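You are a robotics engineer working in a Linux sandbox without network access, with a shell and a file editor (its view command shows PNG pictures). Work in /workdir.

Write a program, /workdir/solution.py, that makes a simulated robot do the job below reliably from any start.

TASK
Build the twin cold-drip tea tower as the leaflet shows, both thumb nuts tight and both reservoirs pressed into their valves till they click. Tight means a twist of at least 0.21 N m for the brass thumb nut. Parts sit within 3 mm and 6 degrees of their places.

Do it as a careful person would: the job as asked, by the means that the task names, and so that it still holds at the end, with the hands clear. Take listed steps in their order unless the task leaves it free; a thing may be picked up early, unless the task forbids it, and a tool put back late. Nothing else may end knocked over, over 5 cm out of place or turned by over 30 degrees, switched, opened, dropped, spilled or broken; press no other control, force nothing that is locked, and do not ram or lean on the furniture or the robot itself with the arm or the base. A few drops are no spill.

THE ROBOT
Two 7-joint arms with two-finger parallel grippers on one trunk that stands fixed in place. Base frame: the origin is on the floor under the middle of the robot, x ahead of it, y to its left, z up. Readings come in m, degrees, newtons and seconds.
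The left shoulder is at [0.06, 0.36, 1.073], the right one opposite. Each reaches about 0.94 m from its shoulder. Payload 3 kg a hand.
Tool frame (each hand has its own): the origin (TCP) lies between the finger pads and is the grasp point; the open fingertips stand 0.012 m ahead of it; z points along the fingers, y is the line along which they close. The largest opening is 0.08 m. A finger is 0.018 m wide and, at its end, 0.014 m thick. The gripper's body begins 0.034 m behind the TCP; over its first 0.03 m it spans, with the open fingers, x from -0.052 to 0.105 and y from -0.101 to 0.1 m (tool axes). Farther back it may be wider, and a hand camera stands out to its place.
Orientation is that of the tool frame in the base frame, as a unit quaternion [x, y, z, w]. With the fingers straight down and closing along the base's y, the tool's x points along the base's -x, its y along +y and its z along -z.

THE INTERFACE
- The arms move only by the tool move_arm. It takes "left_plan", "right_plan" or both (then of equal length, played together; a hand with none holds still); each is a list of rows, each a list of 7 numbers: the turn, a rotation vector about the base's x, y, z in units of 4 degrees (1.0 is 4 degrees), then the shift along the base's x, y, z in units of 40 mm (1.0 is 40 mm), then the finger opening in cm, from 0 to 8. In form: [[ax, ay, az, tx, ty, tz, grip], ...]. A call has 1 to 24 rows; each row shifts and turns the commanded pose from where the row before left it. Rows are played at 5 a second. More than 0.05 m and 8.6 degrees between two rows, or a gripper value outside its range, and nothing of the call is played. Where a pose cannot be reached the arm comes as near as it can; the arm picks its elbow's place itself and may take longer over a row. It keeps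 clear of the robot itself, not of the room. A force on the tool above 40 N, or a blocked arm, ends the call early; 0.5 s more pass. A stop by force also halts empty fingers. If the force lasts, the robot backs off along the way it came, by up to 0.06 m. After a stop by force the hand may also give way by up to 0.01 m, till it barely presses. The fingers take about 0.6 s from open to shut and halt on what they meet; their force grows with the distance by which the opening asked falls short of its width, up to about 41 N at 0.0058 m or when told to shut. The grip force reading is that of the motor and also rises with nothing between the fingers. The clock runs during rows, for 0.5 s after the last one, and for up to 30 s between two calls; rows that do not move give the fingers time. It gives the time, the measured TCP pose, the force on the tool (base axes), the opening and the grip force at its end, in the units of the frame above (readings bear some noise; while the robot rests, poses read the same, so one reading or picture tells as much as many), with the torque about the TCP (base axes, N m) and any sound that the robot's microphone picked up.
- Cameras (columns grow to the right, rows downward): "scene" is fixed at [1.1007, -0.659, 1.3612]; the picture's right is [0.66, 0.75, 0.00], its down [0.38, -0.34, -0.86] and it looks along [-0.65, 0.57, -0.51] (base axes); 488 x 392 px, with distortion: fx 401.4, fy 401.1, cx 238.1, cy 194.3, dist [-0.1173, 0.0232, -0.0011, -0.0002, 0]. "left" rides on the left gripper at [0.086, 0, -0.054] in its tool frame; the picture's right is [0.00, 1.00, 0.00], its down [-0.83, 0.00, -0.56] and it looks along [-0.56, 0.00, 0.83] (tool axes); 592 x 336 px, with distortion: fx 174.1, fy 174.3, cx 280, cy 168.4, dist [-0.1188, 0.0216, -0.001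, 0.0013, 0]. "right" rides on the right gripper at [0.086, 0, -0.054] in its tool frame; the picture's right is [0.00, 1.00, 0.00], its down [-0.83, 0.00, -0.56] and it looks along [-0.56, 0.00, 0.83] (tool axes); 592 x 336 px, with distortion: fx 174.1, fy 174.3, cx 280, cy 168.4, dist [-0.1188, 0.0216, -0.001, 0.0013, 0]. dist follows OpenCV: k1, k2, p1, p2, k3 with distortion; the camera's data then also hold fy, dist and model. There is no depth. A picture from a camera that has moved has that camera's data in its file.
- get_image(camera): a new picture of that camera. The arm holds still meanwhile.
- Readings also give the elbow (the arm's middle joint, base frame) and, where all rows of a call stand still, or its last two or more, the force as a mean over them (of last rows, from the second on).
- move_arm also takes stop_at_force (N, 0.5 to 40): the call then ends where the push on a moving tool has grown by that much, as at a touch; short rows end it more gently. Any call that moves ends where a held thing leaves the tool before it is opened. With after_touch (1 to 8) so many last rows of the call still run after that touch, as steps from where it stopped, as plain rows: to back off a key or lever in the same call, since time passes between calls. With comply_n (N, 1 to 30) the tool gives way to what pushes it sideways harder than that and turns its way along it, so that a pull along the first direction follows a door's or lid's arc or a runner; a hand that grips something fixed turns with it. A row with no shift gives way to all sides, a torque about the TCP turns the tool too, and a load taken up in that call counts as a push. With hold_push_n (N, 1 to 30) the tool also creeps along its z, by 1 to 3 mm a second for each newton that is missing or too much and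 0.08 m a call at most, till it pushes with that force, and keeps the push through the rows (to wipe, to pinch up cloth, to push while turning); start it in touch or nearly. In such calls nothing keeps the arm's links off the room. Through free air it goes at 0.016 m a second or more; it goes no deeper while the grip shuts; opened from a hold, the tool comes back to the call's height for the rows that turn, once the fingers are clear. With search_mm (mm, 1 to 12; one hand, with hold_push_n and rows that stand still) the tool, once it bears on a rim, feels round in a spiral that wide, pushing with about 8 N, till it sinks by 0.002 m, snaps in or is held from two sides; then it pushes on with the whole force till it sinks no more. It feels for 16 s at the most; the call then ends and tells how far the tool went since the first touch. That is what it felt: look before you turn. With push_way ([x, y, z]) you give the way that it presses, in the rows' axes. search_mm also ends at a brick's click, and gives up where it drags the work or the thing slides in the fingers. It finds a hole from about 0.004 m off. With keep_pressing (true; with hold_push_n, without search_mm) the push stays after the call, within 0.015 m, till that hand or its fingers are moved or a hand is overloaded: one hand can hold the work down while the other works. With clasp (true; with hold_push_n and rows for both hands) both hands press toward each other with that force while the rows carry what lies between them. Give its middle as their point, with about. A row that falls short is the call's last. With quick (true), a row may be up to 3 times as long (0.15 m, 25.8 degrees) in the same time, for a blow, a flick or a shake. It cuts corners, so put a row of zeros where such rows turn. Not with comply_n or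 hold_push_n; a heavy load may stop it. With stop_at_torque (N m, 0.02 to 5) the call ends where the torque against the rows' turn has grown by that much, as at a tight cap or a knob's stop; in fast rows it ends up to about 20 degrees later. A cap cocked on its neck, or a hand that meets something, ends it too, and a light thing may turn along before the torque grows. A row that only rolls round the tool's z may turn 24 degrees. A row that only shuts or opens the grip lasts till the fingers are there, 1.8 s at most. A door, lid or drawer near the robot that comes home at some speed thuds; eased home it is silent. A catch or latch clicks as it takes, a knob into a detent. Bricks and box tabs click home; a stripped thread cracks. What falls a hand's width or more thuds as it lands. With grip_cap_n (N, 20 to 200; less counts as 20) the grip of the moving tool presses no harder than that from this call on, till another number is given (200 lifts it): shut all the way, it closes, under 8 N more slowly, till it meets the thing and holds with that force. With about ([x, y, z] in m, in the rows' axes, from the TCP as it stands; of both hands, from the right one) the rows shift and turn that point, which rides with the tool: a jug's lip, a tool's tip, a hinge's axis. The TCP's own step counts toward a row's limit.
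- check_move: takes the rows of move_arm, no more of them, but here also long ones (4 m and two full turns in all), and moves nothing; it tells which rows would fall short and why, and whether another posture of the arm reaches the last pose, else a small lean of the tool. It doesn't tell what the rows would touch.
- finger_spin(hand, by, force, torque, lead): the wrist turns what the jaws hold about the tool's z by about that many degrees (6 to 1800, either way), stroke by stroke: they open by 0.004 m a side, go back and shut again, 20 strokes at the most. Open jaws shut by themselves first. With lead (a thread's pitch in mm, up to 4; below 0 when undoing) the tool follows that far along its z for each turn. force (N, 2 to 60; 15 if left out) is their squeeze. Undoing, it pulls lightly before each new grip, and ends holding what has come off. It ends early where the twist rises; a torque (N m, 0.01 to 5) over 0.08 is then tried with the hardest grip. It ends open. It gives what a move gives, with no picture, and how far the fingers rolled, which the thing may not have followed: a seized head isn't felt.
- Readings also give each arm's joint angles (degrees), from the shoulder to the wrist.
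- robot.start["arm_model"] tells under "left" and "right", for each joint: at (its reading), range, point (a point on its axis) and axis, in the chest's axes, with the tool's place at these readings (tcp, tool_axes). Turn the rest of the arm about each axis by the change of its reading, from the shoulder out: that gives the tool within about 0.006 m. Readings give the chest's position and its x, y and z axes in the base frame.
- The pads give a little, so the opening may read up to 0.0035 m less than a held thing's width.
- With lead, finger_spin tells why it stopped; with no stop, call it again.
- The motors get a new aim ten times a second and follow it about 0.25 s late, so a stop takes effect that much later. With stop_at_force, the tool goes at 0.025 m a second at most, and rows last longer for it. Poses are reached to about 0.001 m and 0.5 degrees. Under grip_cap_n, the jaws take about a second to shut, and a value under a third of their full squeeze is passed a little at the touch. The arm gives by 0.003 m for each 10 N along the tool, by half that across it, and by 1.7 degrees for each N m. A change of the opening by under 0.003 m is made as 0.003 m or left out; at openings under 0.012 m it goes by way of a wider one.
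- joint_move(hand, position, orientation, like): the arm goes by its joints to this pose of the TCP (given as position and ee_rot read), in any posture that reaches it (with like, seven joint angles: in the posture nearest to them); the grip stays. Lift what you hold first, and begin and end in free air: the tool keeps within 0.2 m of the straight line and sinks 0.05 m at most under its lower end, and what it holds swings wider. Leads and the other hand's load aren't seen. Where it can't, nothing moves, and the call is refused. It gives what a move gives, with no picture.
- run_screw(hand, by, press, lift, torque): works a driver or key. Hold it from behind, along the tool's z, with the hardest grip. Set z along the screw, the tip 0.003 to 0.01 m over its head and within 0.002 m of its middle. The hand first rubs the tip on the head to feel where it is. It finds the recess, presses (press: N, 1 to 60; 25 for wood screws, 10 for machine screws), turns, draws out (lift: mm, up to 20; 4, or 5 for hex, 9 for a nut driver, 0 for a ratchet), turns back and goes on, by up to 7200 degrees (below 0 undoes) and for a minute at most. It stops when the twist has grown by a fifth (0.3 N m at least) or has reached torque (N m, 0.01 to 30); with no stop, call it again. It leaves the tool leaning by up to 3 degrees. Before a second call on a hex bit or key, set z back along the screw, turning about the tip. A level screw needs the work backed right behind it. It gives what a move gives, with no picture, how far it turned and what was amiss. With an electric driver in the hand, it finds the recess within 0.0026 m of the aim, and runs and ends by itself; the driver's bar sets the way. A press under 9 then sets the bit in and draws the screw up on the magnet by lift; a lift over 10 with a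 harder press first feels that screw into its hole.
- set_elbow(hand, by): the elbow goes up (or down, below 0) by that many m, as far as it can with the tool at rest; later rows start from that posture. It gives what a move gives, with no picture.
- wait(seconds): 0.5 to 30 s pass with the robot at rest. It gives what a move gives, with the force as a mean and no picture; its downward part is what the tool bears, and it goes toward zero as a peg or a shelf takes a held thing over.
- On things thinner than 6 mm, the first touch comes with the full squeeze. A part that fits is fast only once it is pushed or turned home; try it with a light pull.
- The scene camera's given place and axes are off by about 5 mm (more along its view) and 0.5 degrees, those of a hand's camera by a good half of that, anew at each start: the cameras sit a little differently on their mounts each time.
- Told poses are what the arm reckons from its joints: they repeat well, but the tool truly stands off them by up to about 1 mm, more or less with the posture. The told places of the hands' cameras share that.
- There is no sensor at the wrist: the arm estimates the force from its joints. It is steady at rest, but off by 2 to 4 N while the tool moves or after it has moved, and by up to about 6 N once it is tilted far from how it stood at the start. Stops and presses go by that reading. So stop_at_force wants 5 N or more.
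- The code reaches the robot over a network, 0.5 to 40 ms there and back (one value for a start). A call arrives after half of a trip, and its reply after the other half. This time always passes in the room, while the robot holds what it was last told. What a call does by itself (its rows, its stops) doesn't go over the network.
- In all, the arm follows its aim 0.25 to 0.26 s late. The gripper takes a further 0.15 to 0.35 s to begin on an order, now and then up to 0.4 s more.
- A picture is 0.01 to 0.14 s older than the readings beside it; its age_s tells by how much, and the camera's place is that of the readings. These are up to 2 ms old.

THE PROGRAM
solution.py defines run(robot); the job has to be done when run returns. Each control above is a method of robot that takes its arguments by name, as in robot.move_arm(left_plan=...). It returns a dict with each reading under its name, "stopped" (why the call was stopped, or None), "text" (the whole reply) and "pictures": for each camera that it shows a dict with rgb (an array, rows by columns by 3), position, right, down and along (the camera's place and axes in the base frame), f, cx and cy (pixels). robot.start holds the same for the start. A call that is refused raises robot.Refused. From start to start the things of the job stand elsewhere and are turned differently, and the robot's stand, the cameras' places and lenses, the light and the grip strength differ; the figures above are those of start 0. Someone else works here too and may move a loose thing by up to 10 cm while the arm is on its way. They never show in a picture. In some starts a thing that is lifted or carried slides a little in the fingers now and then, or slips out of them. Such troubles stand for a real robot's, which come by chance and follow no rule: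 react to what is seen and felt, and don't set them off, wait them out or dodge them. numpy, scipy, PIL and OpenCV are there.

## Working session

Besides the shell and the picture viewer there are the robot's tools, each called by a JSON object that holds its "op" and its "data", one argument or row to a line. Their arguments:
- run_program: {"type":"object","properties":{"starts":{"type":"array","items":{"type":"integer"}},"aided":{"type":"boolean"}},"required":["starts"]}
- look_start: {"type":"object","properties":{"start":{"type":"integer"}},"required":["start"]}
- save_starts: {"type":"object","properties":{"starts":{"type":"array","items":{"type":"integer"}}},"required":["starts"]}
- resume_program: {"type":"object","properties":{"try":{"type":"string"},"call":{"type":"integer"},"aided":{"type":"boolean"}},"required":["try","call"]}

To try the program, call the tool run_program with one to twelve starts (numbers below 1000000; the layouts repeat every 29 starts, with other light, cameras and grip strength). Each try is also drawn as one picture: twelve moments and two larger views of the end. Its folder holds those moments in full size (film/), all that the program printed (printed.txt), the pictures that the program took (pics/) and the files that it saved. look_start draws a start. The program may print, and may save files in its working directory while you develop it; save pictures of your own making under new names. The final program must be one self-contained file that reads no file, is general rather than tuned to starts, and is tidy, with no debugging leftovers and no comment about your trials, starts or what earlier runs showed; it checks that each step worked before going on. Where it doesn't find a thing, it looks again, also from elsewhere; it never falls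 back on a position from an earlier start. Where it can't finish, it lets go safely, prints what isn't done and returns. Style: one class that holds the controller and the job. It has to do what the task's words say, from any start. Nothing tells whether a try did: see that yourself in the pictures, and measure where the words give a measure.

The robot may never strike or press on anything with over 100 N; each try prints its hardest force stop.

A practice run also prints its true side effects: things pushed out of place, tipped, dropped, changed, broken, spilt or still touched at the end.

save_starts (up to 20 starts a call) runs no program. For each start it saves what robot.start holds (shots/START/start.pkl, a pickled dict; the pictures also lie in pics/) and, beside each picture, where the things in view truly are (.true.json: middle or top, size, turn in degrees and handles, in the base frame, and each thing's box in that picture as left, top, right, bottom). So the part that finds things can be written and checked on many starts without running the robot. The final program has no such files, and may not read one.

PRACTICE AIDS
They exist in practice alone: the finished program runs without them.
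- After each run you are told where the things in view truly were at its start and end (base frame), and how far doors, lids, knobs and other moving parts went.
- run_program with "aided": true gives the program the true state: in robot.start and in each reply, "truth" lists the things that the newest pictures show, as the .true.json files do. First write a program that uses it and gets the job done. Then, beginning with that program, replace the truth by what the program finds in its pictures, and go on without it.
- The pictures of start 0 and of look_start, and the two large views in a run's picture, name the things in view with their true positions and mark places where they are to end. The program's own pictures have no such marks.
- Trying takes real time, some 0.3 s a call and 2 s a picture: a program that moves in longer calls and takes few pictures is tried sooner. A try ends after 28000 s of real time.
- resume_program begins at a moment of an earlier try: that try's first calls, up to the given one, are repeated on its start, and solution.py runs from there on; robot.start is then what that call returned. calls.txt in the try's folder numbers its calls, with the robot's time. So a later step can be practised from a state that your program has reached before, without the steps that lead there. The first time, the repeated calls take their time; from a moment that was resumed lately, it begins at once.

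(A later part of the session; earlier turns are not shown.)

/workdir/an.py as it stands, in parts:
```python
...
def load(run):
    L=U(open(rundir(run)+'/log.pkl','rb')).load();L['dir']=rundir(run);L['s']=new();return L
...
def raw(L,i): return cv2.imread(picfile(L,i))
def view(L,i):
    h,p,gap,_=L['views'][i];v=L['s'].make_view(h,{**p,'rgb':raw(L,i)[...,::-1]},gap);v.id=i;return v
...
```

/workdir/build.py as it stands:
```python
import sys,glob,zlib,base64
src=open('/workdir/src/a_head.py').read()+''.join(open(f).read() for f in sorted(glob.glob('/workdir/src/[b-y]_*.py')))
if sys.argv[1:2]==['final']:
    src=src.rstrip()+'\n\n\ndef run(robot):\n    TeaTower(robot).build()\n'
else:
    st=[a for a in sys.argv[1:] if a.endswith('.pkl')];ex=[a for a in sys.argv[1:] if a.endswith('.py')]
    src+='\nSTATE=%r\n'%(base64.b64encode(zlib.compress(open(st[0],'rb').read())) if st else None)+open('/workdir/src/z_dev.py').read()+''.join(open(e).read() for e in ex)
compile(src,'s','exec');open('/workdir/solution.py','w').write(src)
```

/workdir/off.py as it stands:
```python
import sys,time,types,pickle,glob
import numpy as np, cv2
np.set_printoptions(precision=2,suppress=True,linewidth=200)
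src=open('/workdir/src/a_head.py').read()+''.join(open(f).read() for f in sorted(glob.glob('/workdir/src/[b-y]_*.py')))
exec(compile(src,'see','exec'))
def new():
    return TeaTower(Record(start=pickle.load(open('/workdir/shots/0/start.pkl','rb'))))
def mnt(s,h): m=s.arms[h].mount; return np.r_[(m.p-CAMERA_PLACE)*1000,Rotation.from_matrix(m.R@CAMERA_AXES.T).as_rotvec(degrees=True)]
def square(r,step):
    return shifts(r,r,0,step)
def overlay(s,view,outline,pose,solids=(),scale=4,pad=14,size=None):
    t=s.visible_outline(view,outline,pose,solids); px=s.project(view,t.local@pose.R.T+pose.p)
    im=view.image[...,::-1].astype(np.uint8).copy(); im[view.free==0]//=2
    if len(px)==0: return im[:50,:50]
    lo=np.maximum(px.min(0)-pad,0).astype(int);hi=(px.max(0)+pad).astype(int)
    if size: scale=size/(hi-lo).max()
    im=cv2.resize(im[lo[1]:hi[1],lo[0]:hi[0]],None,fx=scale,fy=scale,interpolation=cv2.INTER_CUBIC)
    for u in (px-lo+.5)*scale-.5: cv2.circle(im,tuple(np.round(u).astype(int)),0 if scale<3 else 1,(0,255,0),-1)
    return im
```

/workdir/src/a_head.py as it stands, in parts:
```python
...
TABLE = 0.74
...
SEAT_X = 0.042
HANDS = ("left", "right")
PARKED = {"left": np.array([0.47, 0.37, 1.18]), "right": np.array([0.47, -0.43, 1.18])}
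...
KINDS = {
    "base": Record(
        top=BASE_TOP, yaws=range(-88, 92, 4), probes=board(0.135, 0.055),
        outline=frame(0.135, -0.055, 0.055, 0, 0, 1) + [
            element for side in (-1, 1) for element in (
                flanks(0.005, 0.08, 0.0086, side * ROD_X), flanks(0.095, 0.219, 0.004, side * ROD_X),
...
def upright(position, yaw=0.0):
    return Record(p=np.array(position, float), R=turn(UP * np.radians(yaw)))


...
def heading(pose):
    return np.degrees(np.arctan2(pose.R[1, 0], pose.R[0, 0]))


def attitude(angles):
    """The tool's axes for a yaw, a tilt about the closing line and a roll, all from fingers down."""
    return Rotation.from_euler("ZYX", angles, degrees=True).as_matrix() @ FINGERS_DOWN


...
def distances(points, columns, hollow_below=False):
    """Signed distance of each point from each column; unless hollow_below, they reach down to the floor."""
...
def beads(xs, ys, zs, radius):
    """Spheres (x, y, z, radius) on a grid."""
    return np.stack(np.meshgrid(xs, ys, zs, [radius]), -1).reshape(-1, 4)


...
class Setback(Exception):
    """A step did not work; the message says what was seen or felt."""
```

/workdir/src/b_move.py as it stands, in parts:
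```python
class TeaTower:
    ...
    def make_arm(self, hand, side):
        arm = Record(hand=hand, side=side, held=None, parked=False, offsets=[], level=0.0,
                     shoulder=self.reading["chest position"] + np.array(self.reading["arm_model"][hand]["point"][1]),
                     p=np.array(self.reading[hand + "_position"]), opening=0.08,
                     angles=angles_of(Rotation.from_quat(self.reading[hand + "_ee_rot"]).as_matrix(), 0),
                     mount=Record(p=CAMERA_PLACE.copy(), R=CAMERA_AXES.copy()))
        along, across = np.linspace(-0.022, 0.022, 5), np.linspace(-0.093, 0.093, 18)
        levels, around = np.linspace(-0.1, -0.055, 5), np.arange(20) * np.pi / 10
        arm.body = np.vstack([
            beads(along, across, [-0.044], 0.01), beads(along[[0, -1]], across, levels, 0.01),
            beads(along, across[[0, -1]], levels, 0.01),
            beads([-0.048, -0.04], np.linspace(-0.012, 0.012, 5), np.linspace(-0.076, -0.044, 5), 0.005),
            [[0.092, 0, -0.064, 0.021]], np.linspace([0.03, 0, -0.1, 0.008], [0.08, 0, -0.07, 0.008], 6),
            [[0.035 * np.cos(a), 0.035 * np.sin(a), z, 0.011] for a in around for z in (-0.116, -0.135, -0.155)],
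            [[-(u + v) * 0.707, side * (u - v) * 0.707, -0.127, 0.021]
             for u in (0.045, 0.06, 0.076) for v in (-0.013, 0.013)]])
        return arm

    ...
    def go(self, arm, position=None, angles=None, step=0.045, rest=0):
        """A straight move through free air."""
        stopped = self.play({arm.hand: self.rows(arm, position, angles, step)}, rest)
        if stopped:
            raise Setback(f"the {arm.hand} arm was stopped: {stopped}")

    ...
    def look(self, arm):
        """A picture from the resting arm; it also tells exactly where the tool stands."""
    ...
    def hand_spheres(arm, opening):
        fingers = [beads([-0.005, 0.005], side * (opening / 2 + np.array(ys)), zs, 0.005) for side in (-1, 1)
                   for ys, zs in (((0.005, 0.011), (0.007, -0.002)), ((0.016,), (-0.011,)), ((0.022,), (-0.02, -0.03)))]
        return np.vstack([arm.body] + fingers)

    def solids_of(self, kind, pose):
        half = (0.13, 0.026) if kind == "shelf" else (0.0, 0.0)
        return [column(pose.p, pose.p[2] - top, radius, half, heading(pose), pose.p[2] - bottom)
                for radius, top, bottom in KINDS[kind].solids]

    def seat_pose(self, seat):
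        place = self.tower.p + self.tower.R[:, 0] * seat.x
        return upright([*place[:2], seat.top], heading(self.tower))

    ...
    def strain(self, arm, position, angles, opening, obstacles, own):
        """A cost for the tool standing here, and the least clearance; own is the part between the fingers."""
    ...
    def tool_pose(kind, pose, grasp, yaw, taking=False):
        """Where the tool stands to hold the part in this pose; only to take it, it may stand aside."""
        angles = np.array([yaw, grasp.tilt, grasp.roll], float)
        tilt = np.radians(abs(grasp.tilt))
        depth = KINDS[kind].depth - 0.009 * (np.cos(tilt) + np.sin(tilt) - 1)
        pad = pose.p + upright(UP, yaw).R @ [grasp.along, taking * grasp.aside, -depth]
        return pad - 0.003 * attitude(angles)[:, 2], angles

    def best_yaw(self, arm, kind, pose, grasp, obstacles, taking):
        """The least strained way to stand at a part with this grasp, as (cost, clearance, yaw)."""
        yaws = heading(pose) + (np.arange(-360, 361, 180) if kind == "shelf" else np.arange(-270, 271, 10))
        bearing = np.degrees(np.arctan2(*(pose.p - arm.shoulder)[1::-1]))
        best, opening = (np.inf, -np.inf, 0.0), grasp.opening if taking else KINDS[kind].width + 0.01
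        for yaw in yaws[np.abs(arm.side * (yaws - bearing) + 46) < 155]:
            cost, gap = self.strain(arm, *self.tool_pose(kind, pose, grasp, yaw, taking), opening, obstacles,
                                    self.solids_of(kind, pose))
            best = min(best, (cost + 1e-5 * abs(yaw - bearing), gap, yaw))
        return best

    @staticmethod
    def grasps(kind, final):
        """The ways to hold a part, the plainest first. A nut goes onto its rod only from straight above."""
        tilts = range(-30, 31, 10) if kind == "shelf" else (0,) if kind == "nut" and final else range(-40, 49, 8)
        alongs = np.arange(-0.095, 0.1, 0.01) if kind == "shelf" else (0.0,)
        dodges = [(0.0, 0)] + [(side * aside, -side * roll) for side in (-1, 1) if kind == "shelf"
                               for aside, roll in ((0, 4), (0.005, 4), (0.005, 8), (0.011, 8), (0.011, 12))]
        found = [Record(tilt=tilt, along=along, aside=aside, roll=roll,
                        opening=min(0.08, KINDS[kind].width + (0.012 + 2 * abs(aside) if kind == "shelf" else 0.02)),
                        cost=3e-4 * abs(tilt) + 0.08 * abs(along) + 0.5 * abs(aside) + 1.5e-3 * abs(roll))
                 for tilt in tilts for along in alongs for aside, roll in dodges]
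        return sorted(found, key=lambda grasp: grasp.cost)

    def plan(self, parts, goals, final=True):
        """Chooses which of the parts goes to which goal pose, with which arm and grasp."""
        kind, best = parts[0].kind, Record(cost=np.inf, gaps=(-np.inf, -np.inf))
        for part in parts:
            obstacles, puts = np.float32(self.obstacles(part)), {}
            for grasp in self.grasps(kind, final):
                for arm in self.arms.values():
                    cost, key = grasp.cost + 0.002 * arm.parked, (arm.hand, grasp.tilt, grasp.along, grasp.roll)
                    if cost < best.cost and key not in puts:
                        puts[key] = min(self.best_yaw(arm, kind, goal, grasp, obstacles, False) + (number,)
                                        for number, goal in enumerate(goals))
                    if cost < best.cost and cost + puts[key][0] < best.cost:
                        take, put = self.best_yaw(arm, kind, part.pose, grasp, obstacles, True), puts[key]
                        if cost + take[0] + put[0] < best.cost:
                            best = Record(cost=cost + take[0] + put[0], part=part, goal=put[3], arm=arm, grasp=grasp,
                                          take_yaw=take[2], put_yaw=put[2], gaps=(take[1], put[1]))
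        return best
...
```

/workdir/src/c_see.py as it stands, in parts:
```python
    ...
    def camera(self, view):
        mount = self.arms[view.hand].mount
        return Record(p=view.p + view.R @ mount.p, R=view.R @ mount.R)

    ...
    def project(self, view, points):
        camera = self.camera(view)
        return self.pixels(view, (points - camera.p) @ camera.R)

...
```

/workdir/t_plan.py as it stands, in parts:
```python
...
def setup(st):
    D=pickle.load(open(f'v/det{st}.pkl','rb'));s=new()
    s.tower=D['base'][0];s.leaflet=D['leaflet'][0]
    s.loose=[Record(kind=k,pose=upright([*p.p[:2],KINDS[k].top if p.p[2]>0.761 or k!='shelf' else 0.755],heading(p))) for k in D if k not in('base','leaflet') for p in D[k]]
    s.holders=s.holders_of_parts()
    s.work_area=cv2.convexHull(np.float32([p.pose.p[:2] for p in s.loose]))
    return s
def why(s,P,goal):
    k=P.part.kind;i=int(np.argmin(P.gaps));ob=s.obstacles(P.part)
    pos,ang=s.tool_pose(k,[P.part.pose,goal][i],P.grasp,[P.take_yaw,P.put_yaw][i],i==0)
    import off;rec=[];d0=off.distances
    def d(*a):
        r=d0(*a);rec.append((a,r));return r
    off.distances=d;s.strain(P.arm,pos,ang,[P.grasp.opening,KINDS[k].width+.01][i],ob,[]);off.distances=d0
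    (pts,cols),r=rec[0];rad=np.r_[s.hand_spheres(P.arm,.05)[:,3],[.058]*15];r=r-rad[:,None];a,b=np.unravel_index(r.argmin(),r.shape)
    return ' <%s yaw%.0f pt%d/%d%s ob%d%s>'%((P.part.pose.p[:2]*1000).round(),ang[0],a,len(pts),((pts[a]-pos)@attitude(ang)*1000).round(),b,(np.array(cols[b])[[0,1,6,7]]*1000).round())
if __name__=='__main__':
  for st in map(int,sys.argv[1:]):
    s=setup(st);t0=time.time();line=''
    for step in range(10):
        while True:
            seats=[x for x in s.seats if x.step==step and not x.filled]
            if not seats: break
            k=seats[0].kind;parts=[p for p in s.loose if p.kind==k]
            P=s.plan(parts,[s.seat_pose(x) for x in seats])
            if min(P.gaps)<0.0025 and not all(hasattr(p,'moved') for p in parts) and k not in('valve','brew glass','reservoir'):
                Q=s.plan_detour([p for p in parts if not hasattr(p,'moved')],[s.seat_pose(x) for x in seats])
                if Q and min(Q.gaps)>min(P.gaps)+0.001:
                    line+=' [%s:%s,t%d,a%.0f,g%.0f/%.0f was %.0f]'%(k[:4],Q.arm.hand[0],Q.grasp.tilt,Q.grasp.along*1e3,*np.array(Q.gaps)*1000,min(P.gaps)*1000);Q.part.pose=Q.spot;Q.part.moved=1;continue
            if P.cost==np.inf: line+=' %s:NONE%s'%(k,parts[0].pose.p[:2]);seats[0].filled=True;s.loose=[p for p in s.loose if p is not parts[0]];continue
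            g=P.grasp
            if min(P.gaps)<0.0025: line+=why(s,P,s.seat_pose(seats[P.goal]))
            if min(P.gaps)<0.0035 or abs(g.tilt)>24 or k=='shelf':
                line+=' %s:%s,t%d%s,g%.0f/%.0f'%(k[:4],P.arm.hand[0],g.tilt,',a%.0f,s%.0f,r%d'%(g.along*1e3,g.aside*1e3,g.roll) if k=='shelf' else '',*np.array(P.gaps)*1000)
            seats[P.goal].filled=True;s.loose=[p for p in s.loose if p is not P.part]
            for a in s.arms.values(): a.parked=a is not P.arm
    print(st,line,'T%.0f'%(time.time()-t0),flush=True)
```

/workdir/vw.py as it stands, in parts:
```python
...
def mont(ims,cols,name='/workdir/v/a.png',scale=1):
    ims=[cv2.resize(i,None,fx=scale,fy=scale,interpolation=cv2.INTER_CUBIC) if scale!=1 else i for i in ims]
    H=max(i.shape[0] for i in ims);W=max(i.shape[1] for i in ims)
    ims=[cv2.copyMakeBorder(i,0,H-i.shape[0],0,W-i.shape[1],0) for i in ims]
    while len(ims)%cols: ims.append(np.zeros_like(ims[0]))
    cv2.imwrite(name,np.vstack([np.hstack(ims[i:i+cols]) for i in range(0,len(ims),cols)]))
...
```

View /workdir/v/a.png

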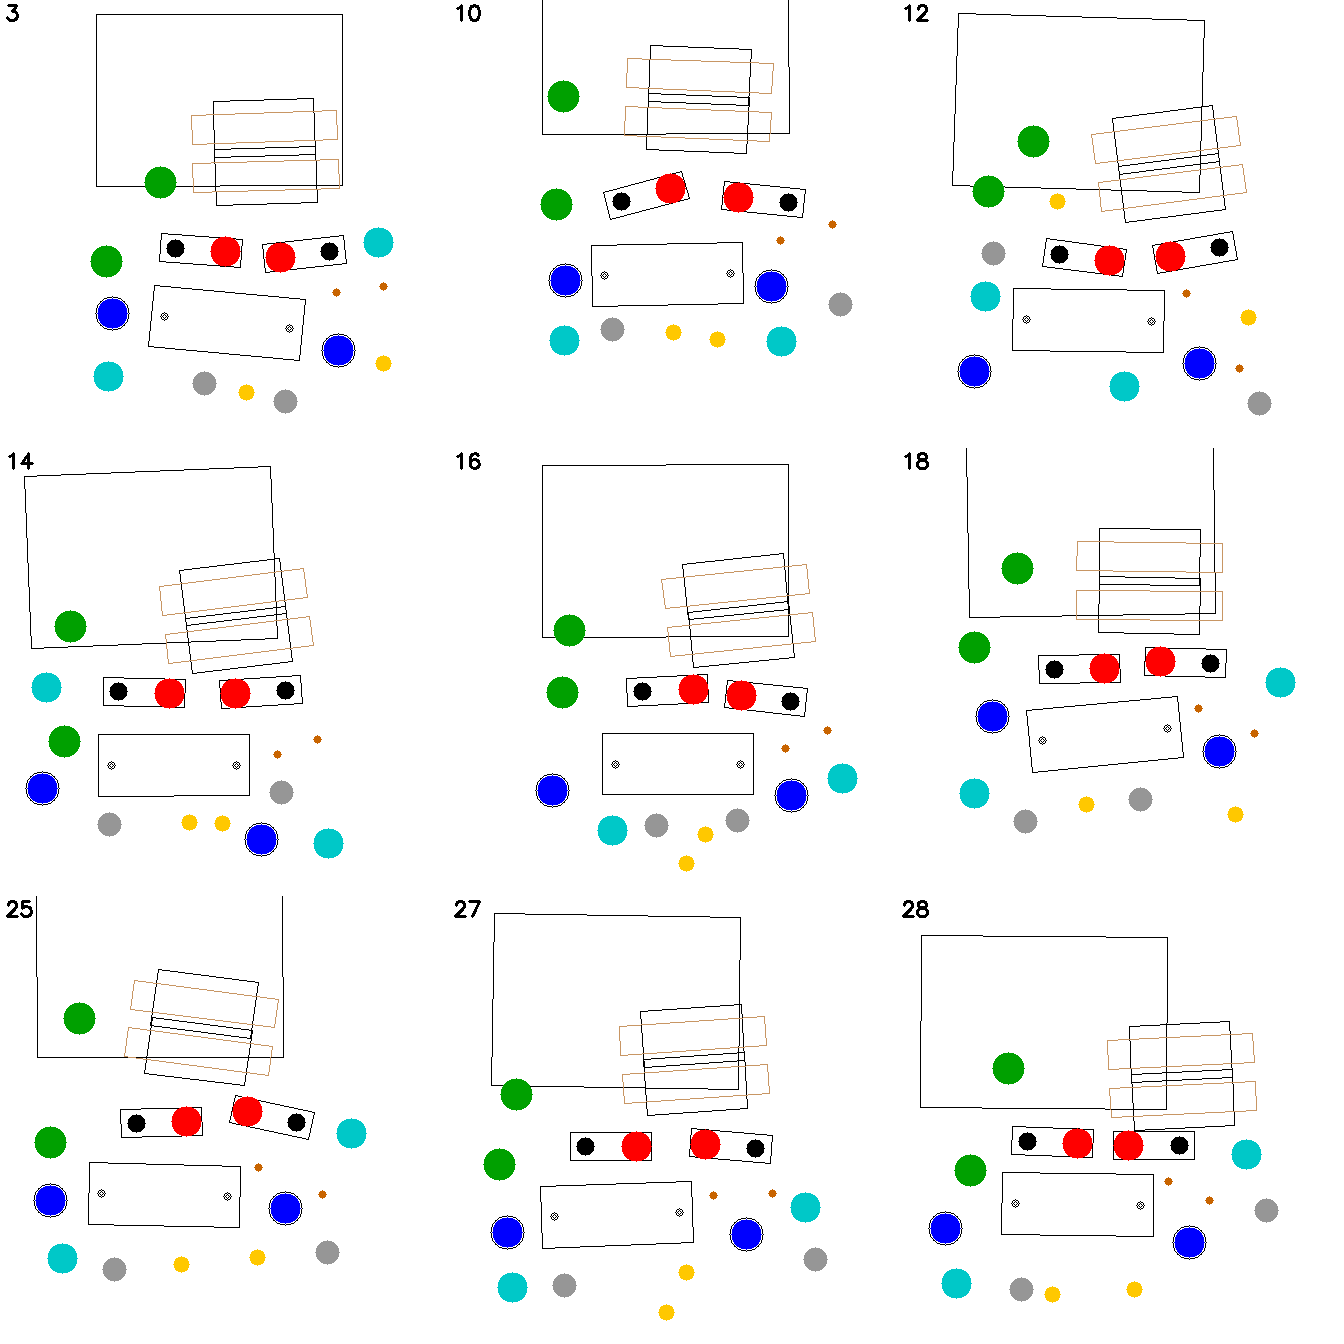

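```bash
cd /workdir && cp -r src src_v1 && python - <<'E'
s=open('src/b_move.py').read()
a=s.index('    def best_yaw(')
s=s[:a]+'''    def best_yaw(self, arm, kind, pose, grasp, obstacles, taking):
        """The least strained way to stand at a part with this grasp, as (cost, clearance, yaw)."""
        def attempt(yaw):
            cost, gap = self.strain(arm, *self.tool_pose(kind, pose, grasp, yaw, taking), opening, obstacles, own)
            return cost + 1e-5 * abs(yaw - bearing), gap, yaw

        opening, own = grasp.opening if taking else KINDS[kind].width + 0.01, self.solids_of(kind, pose)
        bearing = np.degrees(np.arctan2(*(pose.p - arm.shoulder)[1::-1]))
        yaws = heading(pose) + np.arange(-360, 361, 180) if kind == "shelf" else bearing + np.arange(-204, 205, 12)
        best = min(map(attempt, yaws[np.abs(arm.side * (yaws - bearing) + 46) < 155]), default=(np.inf, -np.inf, 0.0))
        if kind != "shelf" and best[0] < np.inf:
            best = min(best, *map(attempt, best[2] + np.array([-8, -4, 4, 8])))
        return best

    @staticmethod
    def grasps(kind, fine):
        """The ways to hold a part, the plainest first; fine adds steps between them and shallower grips."""
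        model, shelf = KINDS[kind], kind == "shelf"
        tilts = range(-30, 31, 5 if fine else 10) if shelf else range(-48, 49, 4 if fine else 8)
        alongs = np.arange(-0.095, 0.1, 0.01) if shelf else (0.0,)
        depths = (model.depth, 0.003) if fine and model.depth > 0.005 else (model.depth,)
        dodges = [(0.0, 0)] + [(side * aside, -side * roll) for side in (-1, 1) if shelf
                               for aside, roll in ((0, 4), (0.005, 4), (0.005, 8), (0.011, 8), (0.011, 12))]
        found = [Record(tilt=tilt, along=along, aside=aside, roll=roll, depth=depth,
                        opening=min(0.08, model.width + (0.012 + 2 * abs(aside) if shelf else 0.02)),
                        cost=3e-4 * abs(tilt) + 0.08 * abs(along) + 0.5 * abs(aside) + 1.5e-3 * abs(roll) - depth)
                 for tilt in tilts for along in alongs for depth in depths for aside, roll in dodges]
        return sorted(found, key=lambda grasp: grasp.cost)

    def plan(self, parts, goals, fine=False):
        """Chooses which of the parts goes to which goal pose, with which arm and grasp; gap is the least clearance."""
        kind, best = parts[0].kind, Record(cost=np.inf, gap=-np.inf)
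        for part in parts:
            obstacles, puts = np.float32(self.obstacles(part)), {}
            for grasp in self.grasps(kind, fine):
                for arm in self.arms.values():
                    cost = grasp.cost + 0.002 * arm.parked
                    if cost >= best.cost:
                        continue
                    take = self.best_yaw(arm, kind, part.pose, grasp, obstacles, True)
                    if cost + take[0] >= best.cost:
                        continue
                    key = (arm.hand, grasp.tilt, grasp.along, grasp.roll, grasp.depth)
                    if key not in puts:
                        puts[key] = min(self.best_yaw(arm, kind, goal, grasp, obstacles, False) + (number,)
                                        for number, goal in enumerate(goals))
                    put = puts[key]
                    if cost + take[0] + put[0] < best.cost:
                        best = Record(cost=cost + take[0] + put[0], gap=min(take[1], put[1]), part=part, arm=arm,
                                      grasp=grasp, take_yaw=take[2], put_yaw=put[2], goal=put[3], spot=None)
        return self.plan(parts, goals, True) if best.gap < TIGHT_GAP and not fine else best

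    def outlook(self, part, pose):
        """The clearance with which the part, if it stands in this pose, can be fitted when its turn comes."""
        loose, seats = self.loose, self.seats
        step = min(seat.step for seat in seats if seat.kind == part.kind and not seat.filled)
        later = {seat.kind for seat in seats if seat.step > step}
        self.loose = [other for other in loose if other.kind in later and other is not part]
        self.seats = [Record(**{**vars(seat), "filled": seat.filled or seat.step < step}) for seat in seats]
        plan = self.plan([Record(kind=part.kind, pose=pose)],
                         [self.seat_pose(seat) for seat in seats if seat.step == step])
        self.loose, self.seats = loose, seats
        return plan.gap

    def free_spots(self, part):
        """The roomiest places among the laid-out parts, within easy reach, where this one can be set down."""
        grid = np.mgrid[0.3:0.8:0.02, -0.24:0.3:0.02, TABLE:TABLE + 1].T.reshape(-1, 3)
        inside = [cv2.pointPolygonTest(self.work_area, (x, y), True) >= -0.01 for x, y, _ in grid]
        ends = np.linspace(-0.11, 0.11, 5) if part.kind == "shelf" else [0.0]
        room = np.min([distances(grid + [x, 0, 0.001], self.obstacles()).min(1) for x in ends], 0)
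        spots = []
        for cell in np.argsort(-room):
            if inside[cell] and room[cell] > 0.04 and all(np.hypot(*(grid[cell] - s.p)[:2]) > 0.06 for s in spots):
                spots.append(upright([*grid[cell, :2], TABLE + KINDS[part.kind].solids[-1][2]]))
        return spots[:6]

    def plan_detour(self, part):
        """A plan that moves the part to a free spot from where it can be fitted later, or None."""
        if part.kind in IN_HOLDERS or part.detours >= 2:
            return None
        for spot in self.free_spots(part):
            if self.outlook(part, spot) > SAFE_GAP:
                plan = self.plan([part], [spot])
                plan.spot = spot
                return plan if plan.gap > TIGHT_GAP else None
        return None

    def next_plan(self, seats):
        """What to take next: a part for one of these seats, or one that is best moved out of a tight place first."""
        for part in self.loose:
            if part.kind != seats[0].kind and part.kind not in IN_HOLDERS + ("shelf",):
                part.outlook = self.outlook(part, part.pose) if part.outlook is None else part.outlook
                detour = part.outlook < TIGHT_GAP and self.plan_detour(part)
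                if detour and detour.gap > SAFE_GAP:
                    return detour
        parts = [part for part in self.loose if part.kind == seats[0].kind]
        goals = [self.seat_pose(seat) for seat in seats]
        plan = self.plan(parts, goals)
        if plan.gap > TIGHT_GAP:
            return plan
        for other in list(self.loose):
            if other.kind not in IN_HOLDERS and min(np.linalg.norm(other.pose.p - part.pose.p) for part in parts) < 0.2:
                loose, self.loose = self.loose, [part for part in self.loose if part is not other]
                helps = other.kind == seats[0].kind or self.plan(parts, goals).gap > TIGHT_GAP
                self.loose = loose
                detour = helps and self.plan_detour(other)
                if detour:
                    return detour
        if plan.gap < -0.002:
            raise Setback(f"no {seats[0].kind} can be reached")
        return plan
'''
s=s.replace("depth = KINDS[kind].depth - 0.009","depth = grasp.depth - 0.009")
open('src/b_move.py','w').write(s)
s=open('src/a_head.py').read()
s=s.replace('''HANDS = (''','''SAFE_GAP = 0.003
TIGHT_GAP = 0.001
IN_HOLDERS = ("brew glass", "valve", "reservoir")
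HANDS = (''')
open('src/a_head.py','w').write(s)
s=open('t_plan.py').read()
a=s.index('def why')
s=s[:a].replace("heading(p))) for k","heading(p)),detours=0,outlook=None) for k")+'''def why(s,P,goal):
    k=P.part.kind;ob=s.obstacles(P.part);out=[]
    for i in (0,1):
        pos,ang=s.tool_pose(k,[P.part.pose,goal][i],P.grasp,[P.take_yaw,P.put_yaw][i],i==0)
        import off;rec=[];d0=off.distances
        def d(*a):
            r=d0(*a);rec.append((a,r));return r
        off.distances=d;g=s.strain(P.arm,pos,ang,[P.grasp.opening,KINDS[k].width+.01][i],ob,[])[1];off.distances=d0
        (pts,cols),r=rec[0];rad=np.r_[s.hand_spheres(P.arm,.05)[:,3],[.058]*15];r=r-rad[:,None];a,b=np.unravel_index(r.argmin(),r.shape)
        out.append((g,' <%s %s yaw%.0f pt%s ob%d%s>'%('TP'[i],(P.part.pose.p[:2]*1000).round(),ang[0],((pts[a]-pos)@attitude(ang)*1000).round(),b,(np.array(cols[b])[[0,1,6,7]]*1000).round())))
    return min(out)[1]
def rehearse(s):
    line='';ok=True
    while not all(x.filled for x in s.seats):
        step=min(x.step for x in s.seats if not x.filled);seats=[x for x in s.seats if x.step==step and not x.filled]
        try: P=s.next_plan(seats)
        except Setback as e:
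            ok=False;P=s.plan([p for p in s.loose if p.kind==seats[0].kind],[s.seat_pose(x) for x in seats]);line+=' FAIL'
            if P.cost==np.inf: return line+' %s NONE'%seats[0].kind
        g=P.grasp;k=P.part.kind
        if P.spot is not None:
            line+=' [@%d %s:%s,t%d,g%.0f %s->%s]'%(step,k[:4],P.arm.hand[0],g.tilt,P.gap*1e3,(P.part.pose.p[:2]*1e3).round(),(P.spot.p[:2]*1e3).round());P.part.pose=P.spot;P.part.detours+=1;P.part.outlook=None;continue
        if P.gap<0.002: line+=why(s,P,s.seat_pose(seats[P.goal]))
        if P.gap<0.003 or abs(g.tilt)>32 or k=='shelf' or (k=='nut' and g.tilt):
            line+=' %s:%s,t%d%s%s,g%.0f'%(k[:4],P.arm.hand[0],g.tilt,',a%.0f,s%.0f,r%d'%(g.along*1e3,g.aside*1e3,g.roll) if k=='shelf' else '',' shallow'*(g.depth!=KINDS[k].depth),P.gap*1000)
        seats[P.goal].filled=True;s.loose=[p for p in s.loose if p is not P.part]
        for a in s.arms.values(): a.parked=a is not P.arm
    return line
if __name__=='__main__':
  for st in map(int,sys.argv[1:]):
    t0=time.time();print(st,rehearse(setup(st)),'T%.0f'%(time.time()-t0),flush=True)
'''
open('t_plan.py','w').write(s)
E
export OMP_NUM_THREADS=1; (python t_plan.py 3 10 12 14 0 > v/o2.txt 2>&1 & python t_plan.py 16 18 25 27 28 > v/o3.txt 2>&1; wait); cat v/o2.txt v/o3.txt
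```

```text
3  shel:l,t0,a25,s0,r0,g5 spac:l,t48,g10 shel:l,t-20,a-95,s-11,r8,g2 nut:r,t-16,g7 FAIL <T [ 885. -149.] yaw62 pt[-11.  82. -44.] ob29[ 805. -125.   28.  824.]> nut:r,t-36,g-33 T47
10  shel:l,t0,a25,s0,r0,g5 FAIL <T [901. -43.] yaw41 pt[ 22.  93. -44.] ob30[777. -12.  28. 824.]> filt:r,t-48,g-11 shel:l,t20,a95,s-11,r8,g2 nut:r,t-16,g7 nut:r,t-24,g7 T44
12  shel:l,t0,a45,s0,r0,g5 shel:l,t-10,a-95,s0,r0,g7 FAIL <T [829. -67.] yaw-213 pt[ -0.  93. -44.] ob29[ 742. -149.   28.  824.]> nut:l,t36,g-15 T59
14  shel:l,t0,a25,s0,r0,g4 shel:l,t0,a5,s0,r0,g5 nut:r,t-24,g6 FAIL <T [ 596. -170.] yaw131 pt[ 22. -38. -66.] ob29[ 667. -200.   28.  824.]> nut:r,t-20,g-13 T64
0  <T [554. 230.] yaw-181 pt[-5. 48.  5.] ob43[552. 144.   0. 752.]> shel:l,t0,a25,s5,r-4,g2 shel:l,t0,a5,s0,r0,g5 nut:r,t-8,g7 nut:r,t-16,g7 T34
16  FAIL <T [904. -90.] yaw54 pt[ 22.  60. -44.] ob32[ 813. -120.   28.  824.]> beak:r,t-48 shallow,g-9 shel:l,t10,a15,s0,r0,g4 spac:l,t-40,g10 spac:l,t-40,g8 shel:l,t0,a5,s0,r0,g5 nut:r,t-16,g7 T33
18  <T [653. 305.] yaw-1 pt[-22.  93. -44.] ob0[549. 355.   0. 740.]> shel:l,t5,a15,s-5,r4,g0 spac:r,t-40,g10 shel:l,t0,a5,s0,r0,g5 nut:r,t-8,g7 nut:r,t-16,g7 T47
25  <T [555. 222.] yaw-187 pt[ 22.  93. -44.] ob10[534.  96.  27. 832.]> shel:l,t0,a45,s0,r0,g2 shel:l,t10,a95,s0,r0,g7 nut:r,t-8,g7 nut:r,t-24,g7 T34
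27  <T [838. -57.] yaw-16 pt[ 22.   5. -44.] ob20[779. -32.   9. 832.]> beak:l,t-32 shallow,g2 shel:l,t10,a25,s0,r-4,g3 shel:l,t0,a5,s0,r0,g5 nut:r,t-24,g7 T36
28  shel:l,t0,a35,s0,r0,g5 filt:r,t-40,g4 shel:l,t0,a55,s0,r0,g5 nut:r,t-8,g7 T33
```

```bash
cd /workdir && for r in runs/00[3-8]*; do echo $r $(ls $r/pics | grep -c png) $(wc -l < $r/calls.txt); done; ls pics | head; cat runs/007_start29/solution.py | tail -40
```

```text
runs/003_start1 3
runs/004_start0 13 22
runs/005_start0 26 49
runs/006_start0 36 108
runs/007_start29 4 32
runs/008_start58 51 99
        n=int(max(1,np.ceil(np.linalg.norm(d)/step),np.ceil(np.linalg.norm(rv)/astep)))
        rows=[list(rv/n/4)+list(d/n/0.04)+[s.grip[h]]]*n+[[0]*6+[s.grip[h]]]*hold
        for i in range(0,len(rows),24):
            res=s.note(s.r.move_arm(**{h+'_plan':[[float(x) for x in r] for r in rows[i:i+24]]},**kw))
            if res['stopped']: break
        return res
    def pic(s,cam,tag=''):
        res=s.r.get_image(camera=cam)
        p=res['pictures'][cam]
        s.log.append(dict(tag=tag,cam=cam,pic=dict(p),state={k:v for k,v in s.last.items() if k not in('pictures',)}))
        return p
    def save(s,name='log.pkl'):
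        pickle.dump(s.log,open(name,'wb'))
def run(robot):
    d=Dev(robot); h='right'
    d.go('left',[0.33,0.3,1.25])
    cmd=d.pos(h).copy()
    def rel(v,n=1,hold=0,yaw=0,**kw):
        nonlocal cmd
        v=np.array(v,float); cmd=cmd+v
        r=d.note(robot.move_arm(right_plan=[[0,0,yaw/n/4]+[float(x) for x in v/n/0.04]+[8]]*n+[[0]*6+[8]]*hold,**kw))
        rep('mv',v*1000,n)
    def rep(*a):
        print(*a,'t',d.last['t'],'err',np.round((d.pos(h)-cmd)*1000,1),'rv',np.round((d.rot(h)*DOWN.inv()).as_rotvec(degrees=True),2),'F',d.last[h+'_wrist_force'],d.last[h+'_moment'][2],d.last['stopped'])
    def w(t):
        d.note(robot.wait(seconds=t)); rep('wait')
    w(0.5)
    rel([0.1,0.2,0.05],7); w(0.5); w(1); w(2)
    for i in range(3): rel([0.0003,0,0])
    for i in range(3): rel([0,-0.0003,0])
    for i in range(3): rel([0,0,0],yaw=0.15)
    for i in range(4): rel([0,0,-0.004],2)
    rel([0,0,0.016],2); w(1)
    for i in range(3): rel([0,0,-0.004],2,stop_at_force=6)
    rel([-0.1,0,0.05],4,yaw=30); w(1)
    rel([0.086,0,0],3); w(1)
    rel([0,0,-0.05],3); w(1)
    print(d.last['text'])
    print(robot.check_move(right_plan=[[0,0,0,8,0,-5,8]])['text'])
    print(robot.get_image(camera='right').keys())bash: runs/003_start1/calls.txt: No such file or directory
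```

```bash
cd /workdir && cat > /tmp/ex2.py <<'E'
def experiment(d,tag):
    L,R=d.arms['left'],d.arms['right']
    d.go(L,(0.5,0.3,1.2),(0,0,0));d.go(R,(0.5,-0.3,1.2),(0,0,0))
    d.go(R,(0.5,-0.2,1.19),(90,-45,0));d.go(L,(0.5,0.13,1.17),(0,0,0))
    out=[]
    for yaw,pos in ((0,(0.5,-0.05,1.19)),(-45,(0.5,-0.05,1.19)),(-90,(0.5,-0.04,1.19)),(-135,(0.5,-0.05,1.19)),(-180,(0.5,-0.05,1.19))):
        d.go(L,None,(yaw,0,0),rest=2);d.go(R,pos,rest=3);v=d.look(R)
        out.append((v.id,d.reading['left_position'],d.reading['left_ee_rot']))
    d.go(R,(0.5,-0.06,1.1),(90,-60,0))
    for yaw in (-180,-90,0):
        d.go(L,None,(yaw,0,0),rest=3);v=d.look(R)
        out.append((v.id,d.reading['left_position'],d.reading['left_ee_rot']))
    pickle.dump(out,open('hand.pkl','wb'))
E
python build.py /tmp/ex2.py
```

```text
(no output)
```

{"op": "run_program", "data": {
  "starts": [0],
  "aided": true
}}

```text
start 0: the program ran to its end; ended at 35 s after 26 calls; force stops 0; side effects: none; picture: runs/020_start0/film.png
truly, at the start (base frame, m): tower base middle [0.512, -0.06, 0.865], turned 2.0 degrees; tower shelf middle [0.553, 0.146, 0.759], turned -1.0 degrees; glass beaker middle [0.308, -0.19, 0.773], turned 11.0 degrees; amber brew glass middle [0.53, 0.05, 0.791], turned 2.0 degrees; white filter middle [0.386, -0.223, 0.772], turned -7.0 degrees; brass spacer middle [0.689, -0.034, 0.786], turned 0.0 degrees; black drip valve middle [0.44, 0.048, 0.77], turned 2.0 degrees; wooden lid middle [0.333, 0.064, 0.754], turned -79.0 degrees; tower shelf middle [0.555, 0.232, 0.759], turned -1.0 degrees; glass beaker middle [0.673, -0.205, 0.773], turned -126.0 degrees; amber brew glass middle [0.623, 0.05, 0.791], turned -3.0 degrees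; white filter middle [0.836, -0.026, 0.772], turned 119.0 degrees; brass spacer middle [0.783, -0.106, 0.786], turned -17.0 degrees; black drip valve middle [0.713, 0.046, 0.77], turned -3.0 degrees; wooden lid middle [0.371, 0.205, 0.754], turned -9.0 degrees; brass thumb nut middle [0.475, -0.206, 0.748], turned 32.0 degrees
truly, at the end (base frame, m): tower base middle [0.512, -0.06, 0.865], turned 2.0 degrees; tower shelf middle [0.553, 0.146, 0.759], turned -1.0 degrees; glass beaker middle [0.308, -0.19, 0.773], turned 11.0 degrees; amber brew glass middle [0.53, 0.05, 0.791], turned 2.0 degrees; white filter middle [0.386, -0.223, 0.772], turned -7.0 degrees; brass spacer middle [0.689, -0.034, 0.786], turned 0.0 degrees; black drip valve middle [0.44, 0.048, 0.77], turned 2.0 degrees; wooden lid middle [0.333, 0.064, 0.754], turned -79.0 degrees; tower shelf middle [0.555, 0.232, 0.759], turned -1.0 degrees; glass beaker middle [0.673, -0.205, 0.773], turned -126.0 degrees; amber brew glass middle [0.623, 0.05, 0.791], turned -3.0 degrees; white filter middle [0.836, -0.026, 0.772], turned 119.0 degrees; brass spacer middle [0.783, -0.106, 0.786], turned -17.0 degrees; black drip valve middle [0.713, 0.046, 0.77], turned -3.0 degrees; wooden lid middle [0.371, 0.205, 0.754], turned -9.0 degrees; brass thumb nut middle [0.475, -0.206, 0.748], turned 32.0 degrees
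END #26 t35 real48 filled 0
```

```bash
cd /workdir; cat runs/020_start0/printed.txt; cat > t_hand.py <<'E'
from an import *
L=load('020');s=L['s'];H=pickle.load(open(L['dir']+'/hand.pkl','rb'));ims=[]
for i,p,q in H:
    v=view(L,i);R=Rotation.from_quat(q).as_matrix();im=raw(L,i).copy()
    c=s.project(v,(np.array(p)+R@[0,0,-0.06])[None])[0].astype(int)
    x0,y0=max(0,c[0]-85),max(0,c[1]-75);k=3.5
    im=cv2.resize(im[y0:y0+140,x0:x0+170],None,fx=k,fy=k,interpolation=cv2.INTER_CUBIC)
    C=np.array(np.meshgrid([-.032,.032],[-.103,.103],[-.034,-.11])).reshape(3,-1).T
    U=((s.project(v,C@R.T+p)-(x0,y0)+.5)*k).astype(int)
    for a in range(8):
        for b in range(a):
            if (C[a]!=C[b]).sum()==1: cv2.line(im,tuple(U[a]),tuple(U[b]),(0,255,0),1)
    ims.append(im)
mont(ims,3)
E
python t_hand.py
```

```text
END #26 t35 real48 filled 0
```

View /workdir/v/a.png

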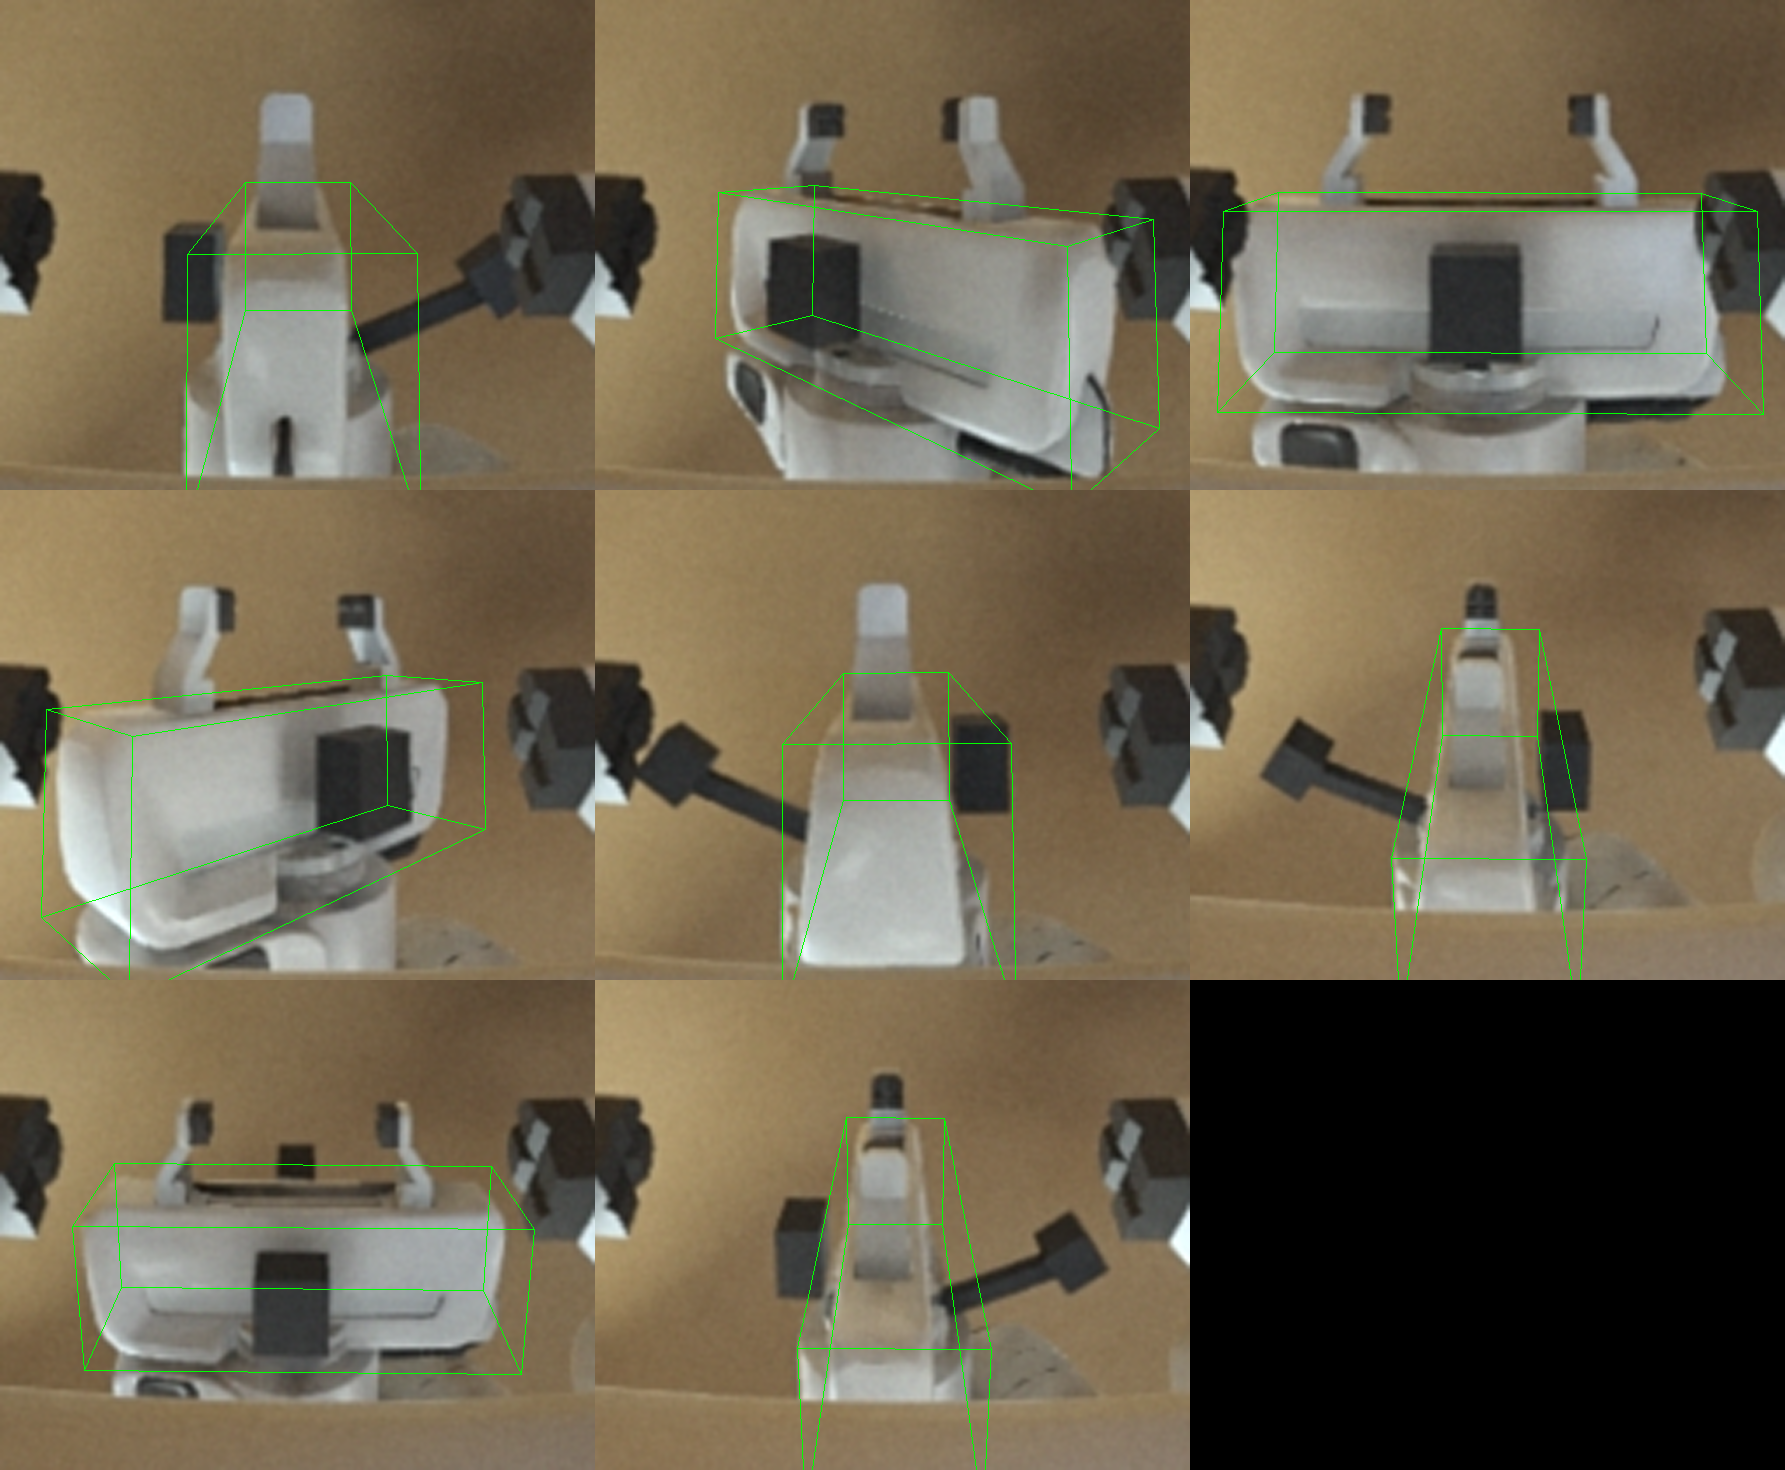

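```bash
cd /workdir && python - <<'E'
s=open('src/b_move.py').read()
a=s.index('        along, across = np.linspace(-0.022');b=s.index('            beads([-0.048, -0.04]')
s=s[:a]+'''        across, levels = np.linspace(-0.092, 0.092, 19), np.linspace(-0.1, -0.044, 6)
        shell = np.vstack([beads([-1, 1], across, levels, 0.01), beads([0], across, levels[-1:], 0.01),
                           beads([0], across[[0, -1]], levels[:-1], 0.01)])
        middle, back = 1 - np.abs(shell[:, 1]) / 0.092, np.minimum((-0.034 - shell[:, 2]) / 0.055, 1)
        shell[:, 0] *= 0.009 + 0.003 * middle + (0.005 + 0.006 * middle) * back
        around = np.arange(20) * np.pi / 10
        arm.body = np.vstack([
            shell,
'''+s[b:]
open('src/b_move.py','w').write(s)
s=open('t_hand.py').read()
s=s.replace("    ims.append(im)","""    im=cv2.resize(raw(L,i)[y0:y0+140,x0:x0+170],None,fx=k,fy=k,interpolation=cv2.INTER_CUBIC)
    B=s.hand_spheres(s.arms['left'],0.08);W=B[:,:3]@R.T+p;m=np.zeros(im.shape[:2],np.uint8)
    for u,w,r in zip((s.project(v,W)-(x0,y0)+.5)*k,W,B[:,3]): cv2.circle(m,tuple(u.astype(int)),int(r*174*k/np.linalg.norm(w-s.camera(v).p)),1,-1)
    cv2.drawContours(im,cv2.findContours(m,cv2.RETR_LIST,cv2.CHAIN_APPROX_NONE)[0],-1,(0,255,0),1)
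    ims.append(im)""").replace("mont(ims,3)","mont([ims[i] for i in (0,1,3,4,5,7)],3,scale=.8)")
open('t_hand.py','w').write(s)
E
python t_hand.py; export OMP_NUM_THREADS=1; (python t_plan.py 3 10 12 14 0 > v/o2.txt 2>&1 & python t_plan.py 16 18 25 27 28 > v/o3.txt 2>&1; wait); cat v/o2.txt v/o3.txt
```

```text
3  shel:l,t0,a25,s0,r0,g5 spac:l,t48,g10 shel:l,t-20,a-95,s-11,r8,g2 nut:r,t-16,g7 FAIL <T [ 885. -149.] yaw62 pt[-10.  82. -44.] ob29[ 805. -125.   28.  824.]> nut:r,t-36,g-33 T39
10  shel:l,t0,a25,s0,r0,g5 <T [901. -43.] yaw41 pt[ 10.  92. -44.] ob30[777. -12.  28. 824.]> filt:r,t-48,g-0 shel:l,t10,a95,s-5,r4,g3 nut:r,t-16,g7 nut:r,t-24,g7 T35
12  shel:l,t0,a35,s0,r0,g5 shel:l,t-10,a-95,s0,r0,g7 FAIL <T [829. -67.] yaw-213 pt[ -0.  92. -44.] ob29[ 742. -149.   28.  824.]> nut:l,t36,g-14 T46
14  [@0 nut:r,t0,g7 [ 596. -170.]->[300.  80.]] shel:l,t0,a25,s0,r0,g5 shel:l,t0,a5,s0,r0,g5 nut:r,t-24,g7 T33
0  shel:l,t10,a5,s-5,r4,g2 filt:l,t-40,g6 shel:l,t0,a5,s0,r0,g5 nut:r,t-8,g7 nut:r,t-16,g7 T27
16  <T [904. -90.] yaw54 pt[ 12.  51. -44.] ob32[ 813. -120.   28.  824.]> beak:r,t-48 shallow,g-1 shel:l,t0,a45,s0,r0,g5 spac:l,t-40,g10 spac:l,t-40,g10 shel:l,t-10,a-95,s0,r0,g7 nut:r,t-16,g7 T28
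18  <T [652. 219.] yaw-181 pt[-12.  92. -66.] ob10[573. 106.  27. 832.]> shel:l,t0,a35,s0,r0,g2 spac:r,t-40,g10 shel:l,t10,a95,s-5,r4,g3 nut:r,t-8,g7 nut:r,t-8,g7 T26
25  shel:l,t0,a35,s0,r0,g5 shel:l,t10,a95,s0,r0,g7 nut:r,t-8,g7 nut:r,t-24,g7 T27
27  shel:l,t0,a45,s0,r0,g5 shel:l,t-10,a-95,s0,r0,g4 nut:r,t-24,g7 T29
28  shel:l,t0,a25,s0,r0,g5 filt:r,t-40,g5 shel:l,t0,a45,s0,r0,g5 nut:r,t-8,g7 T26
```

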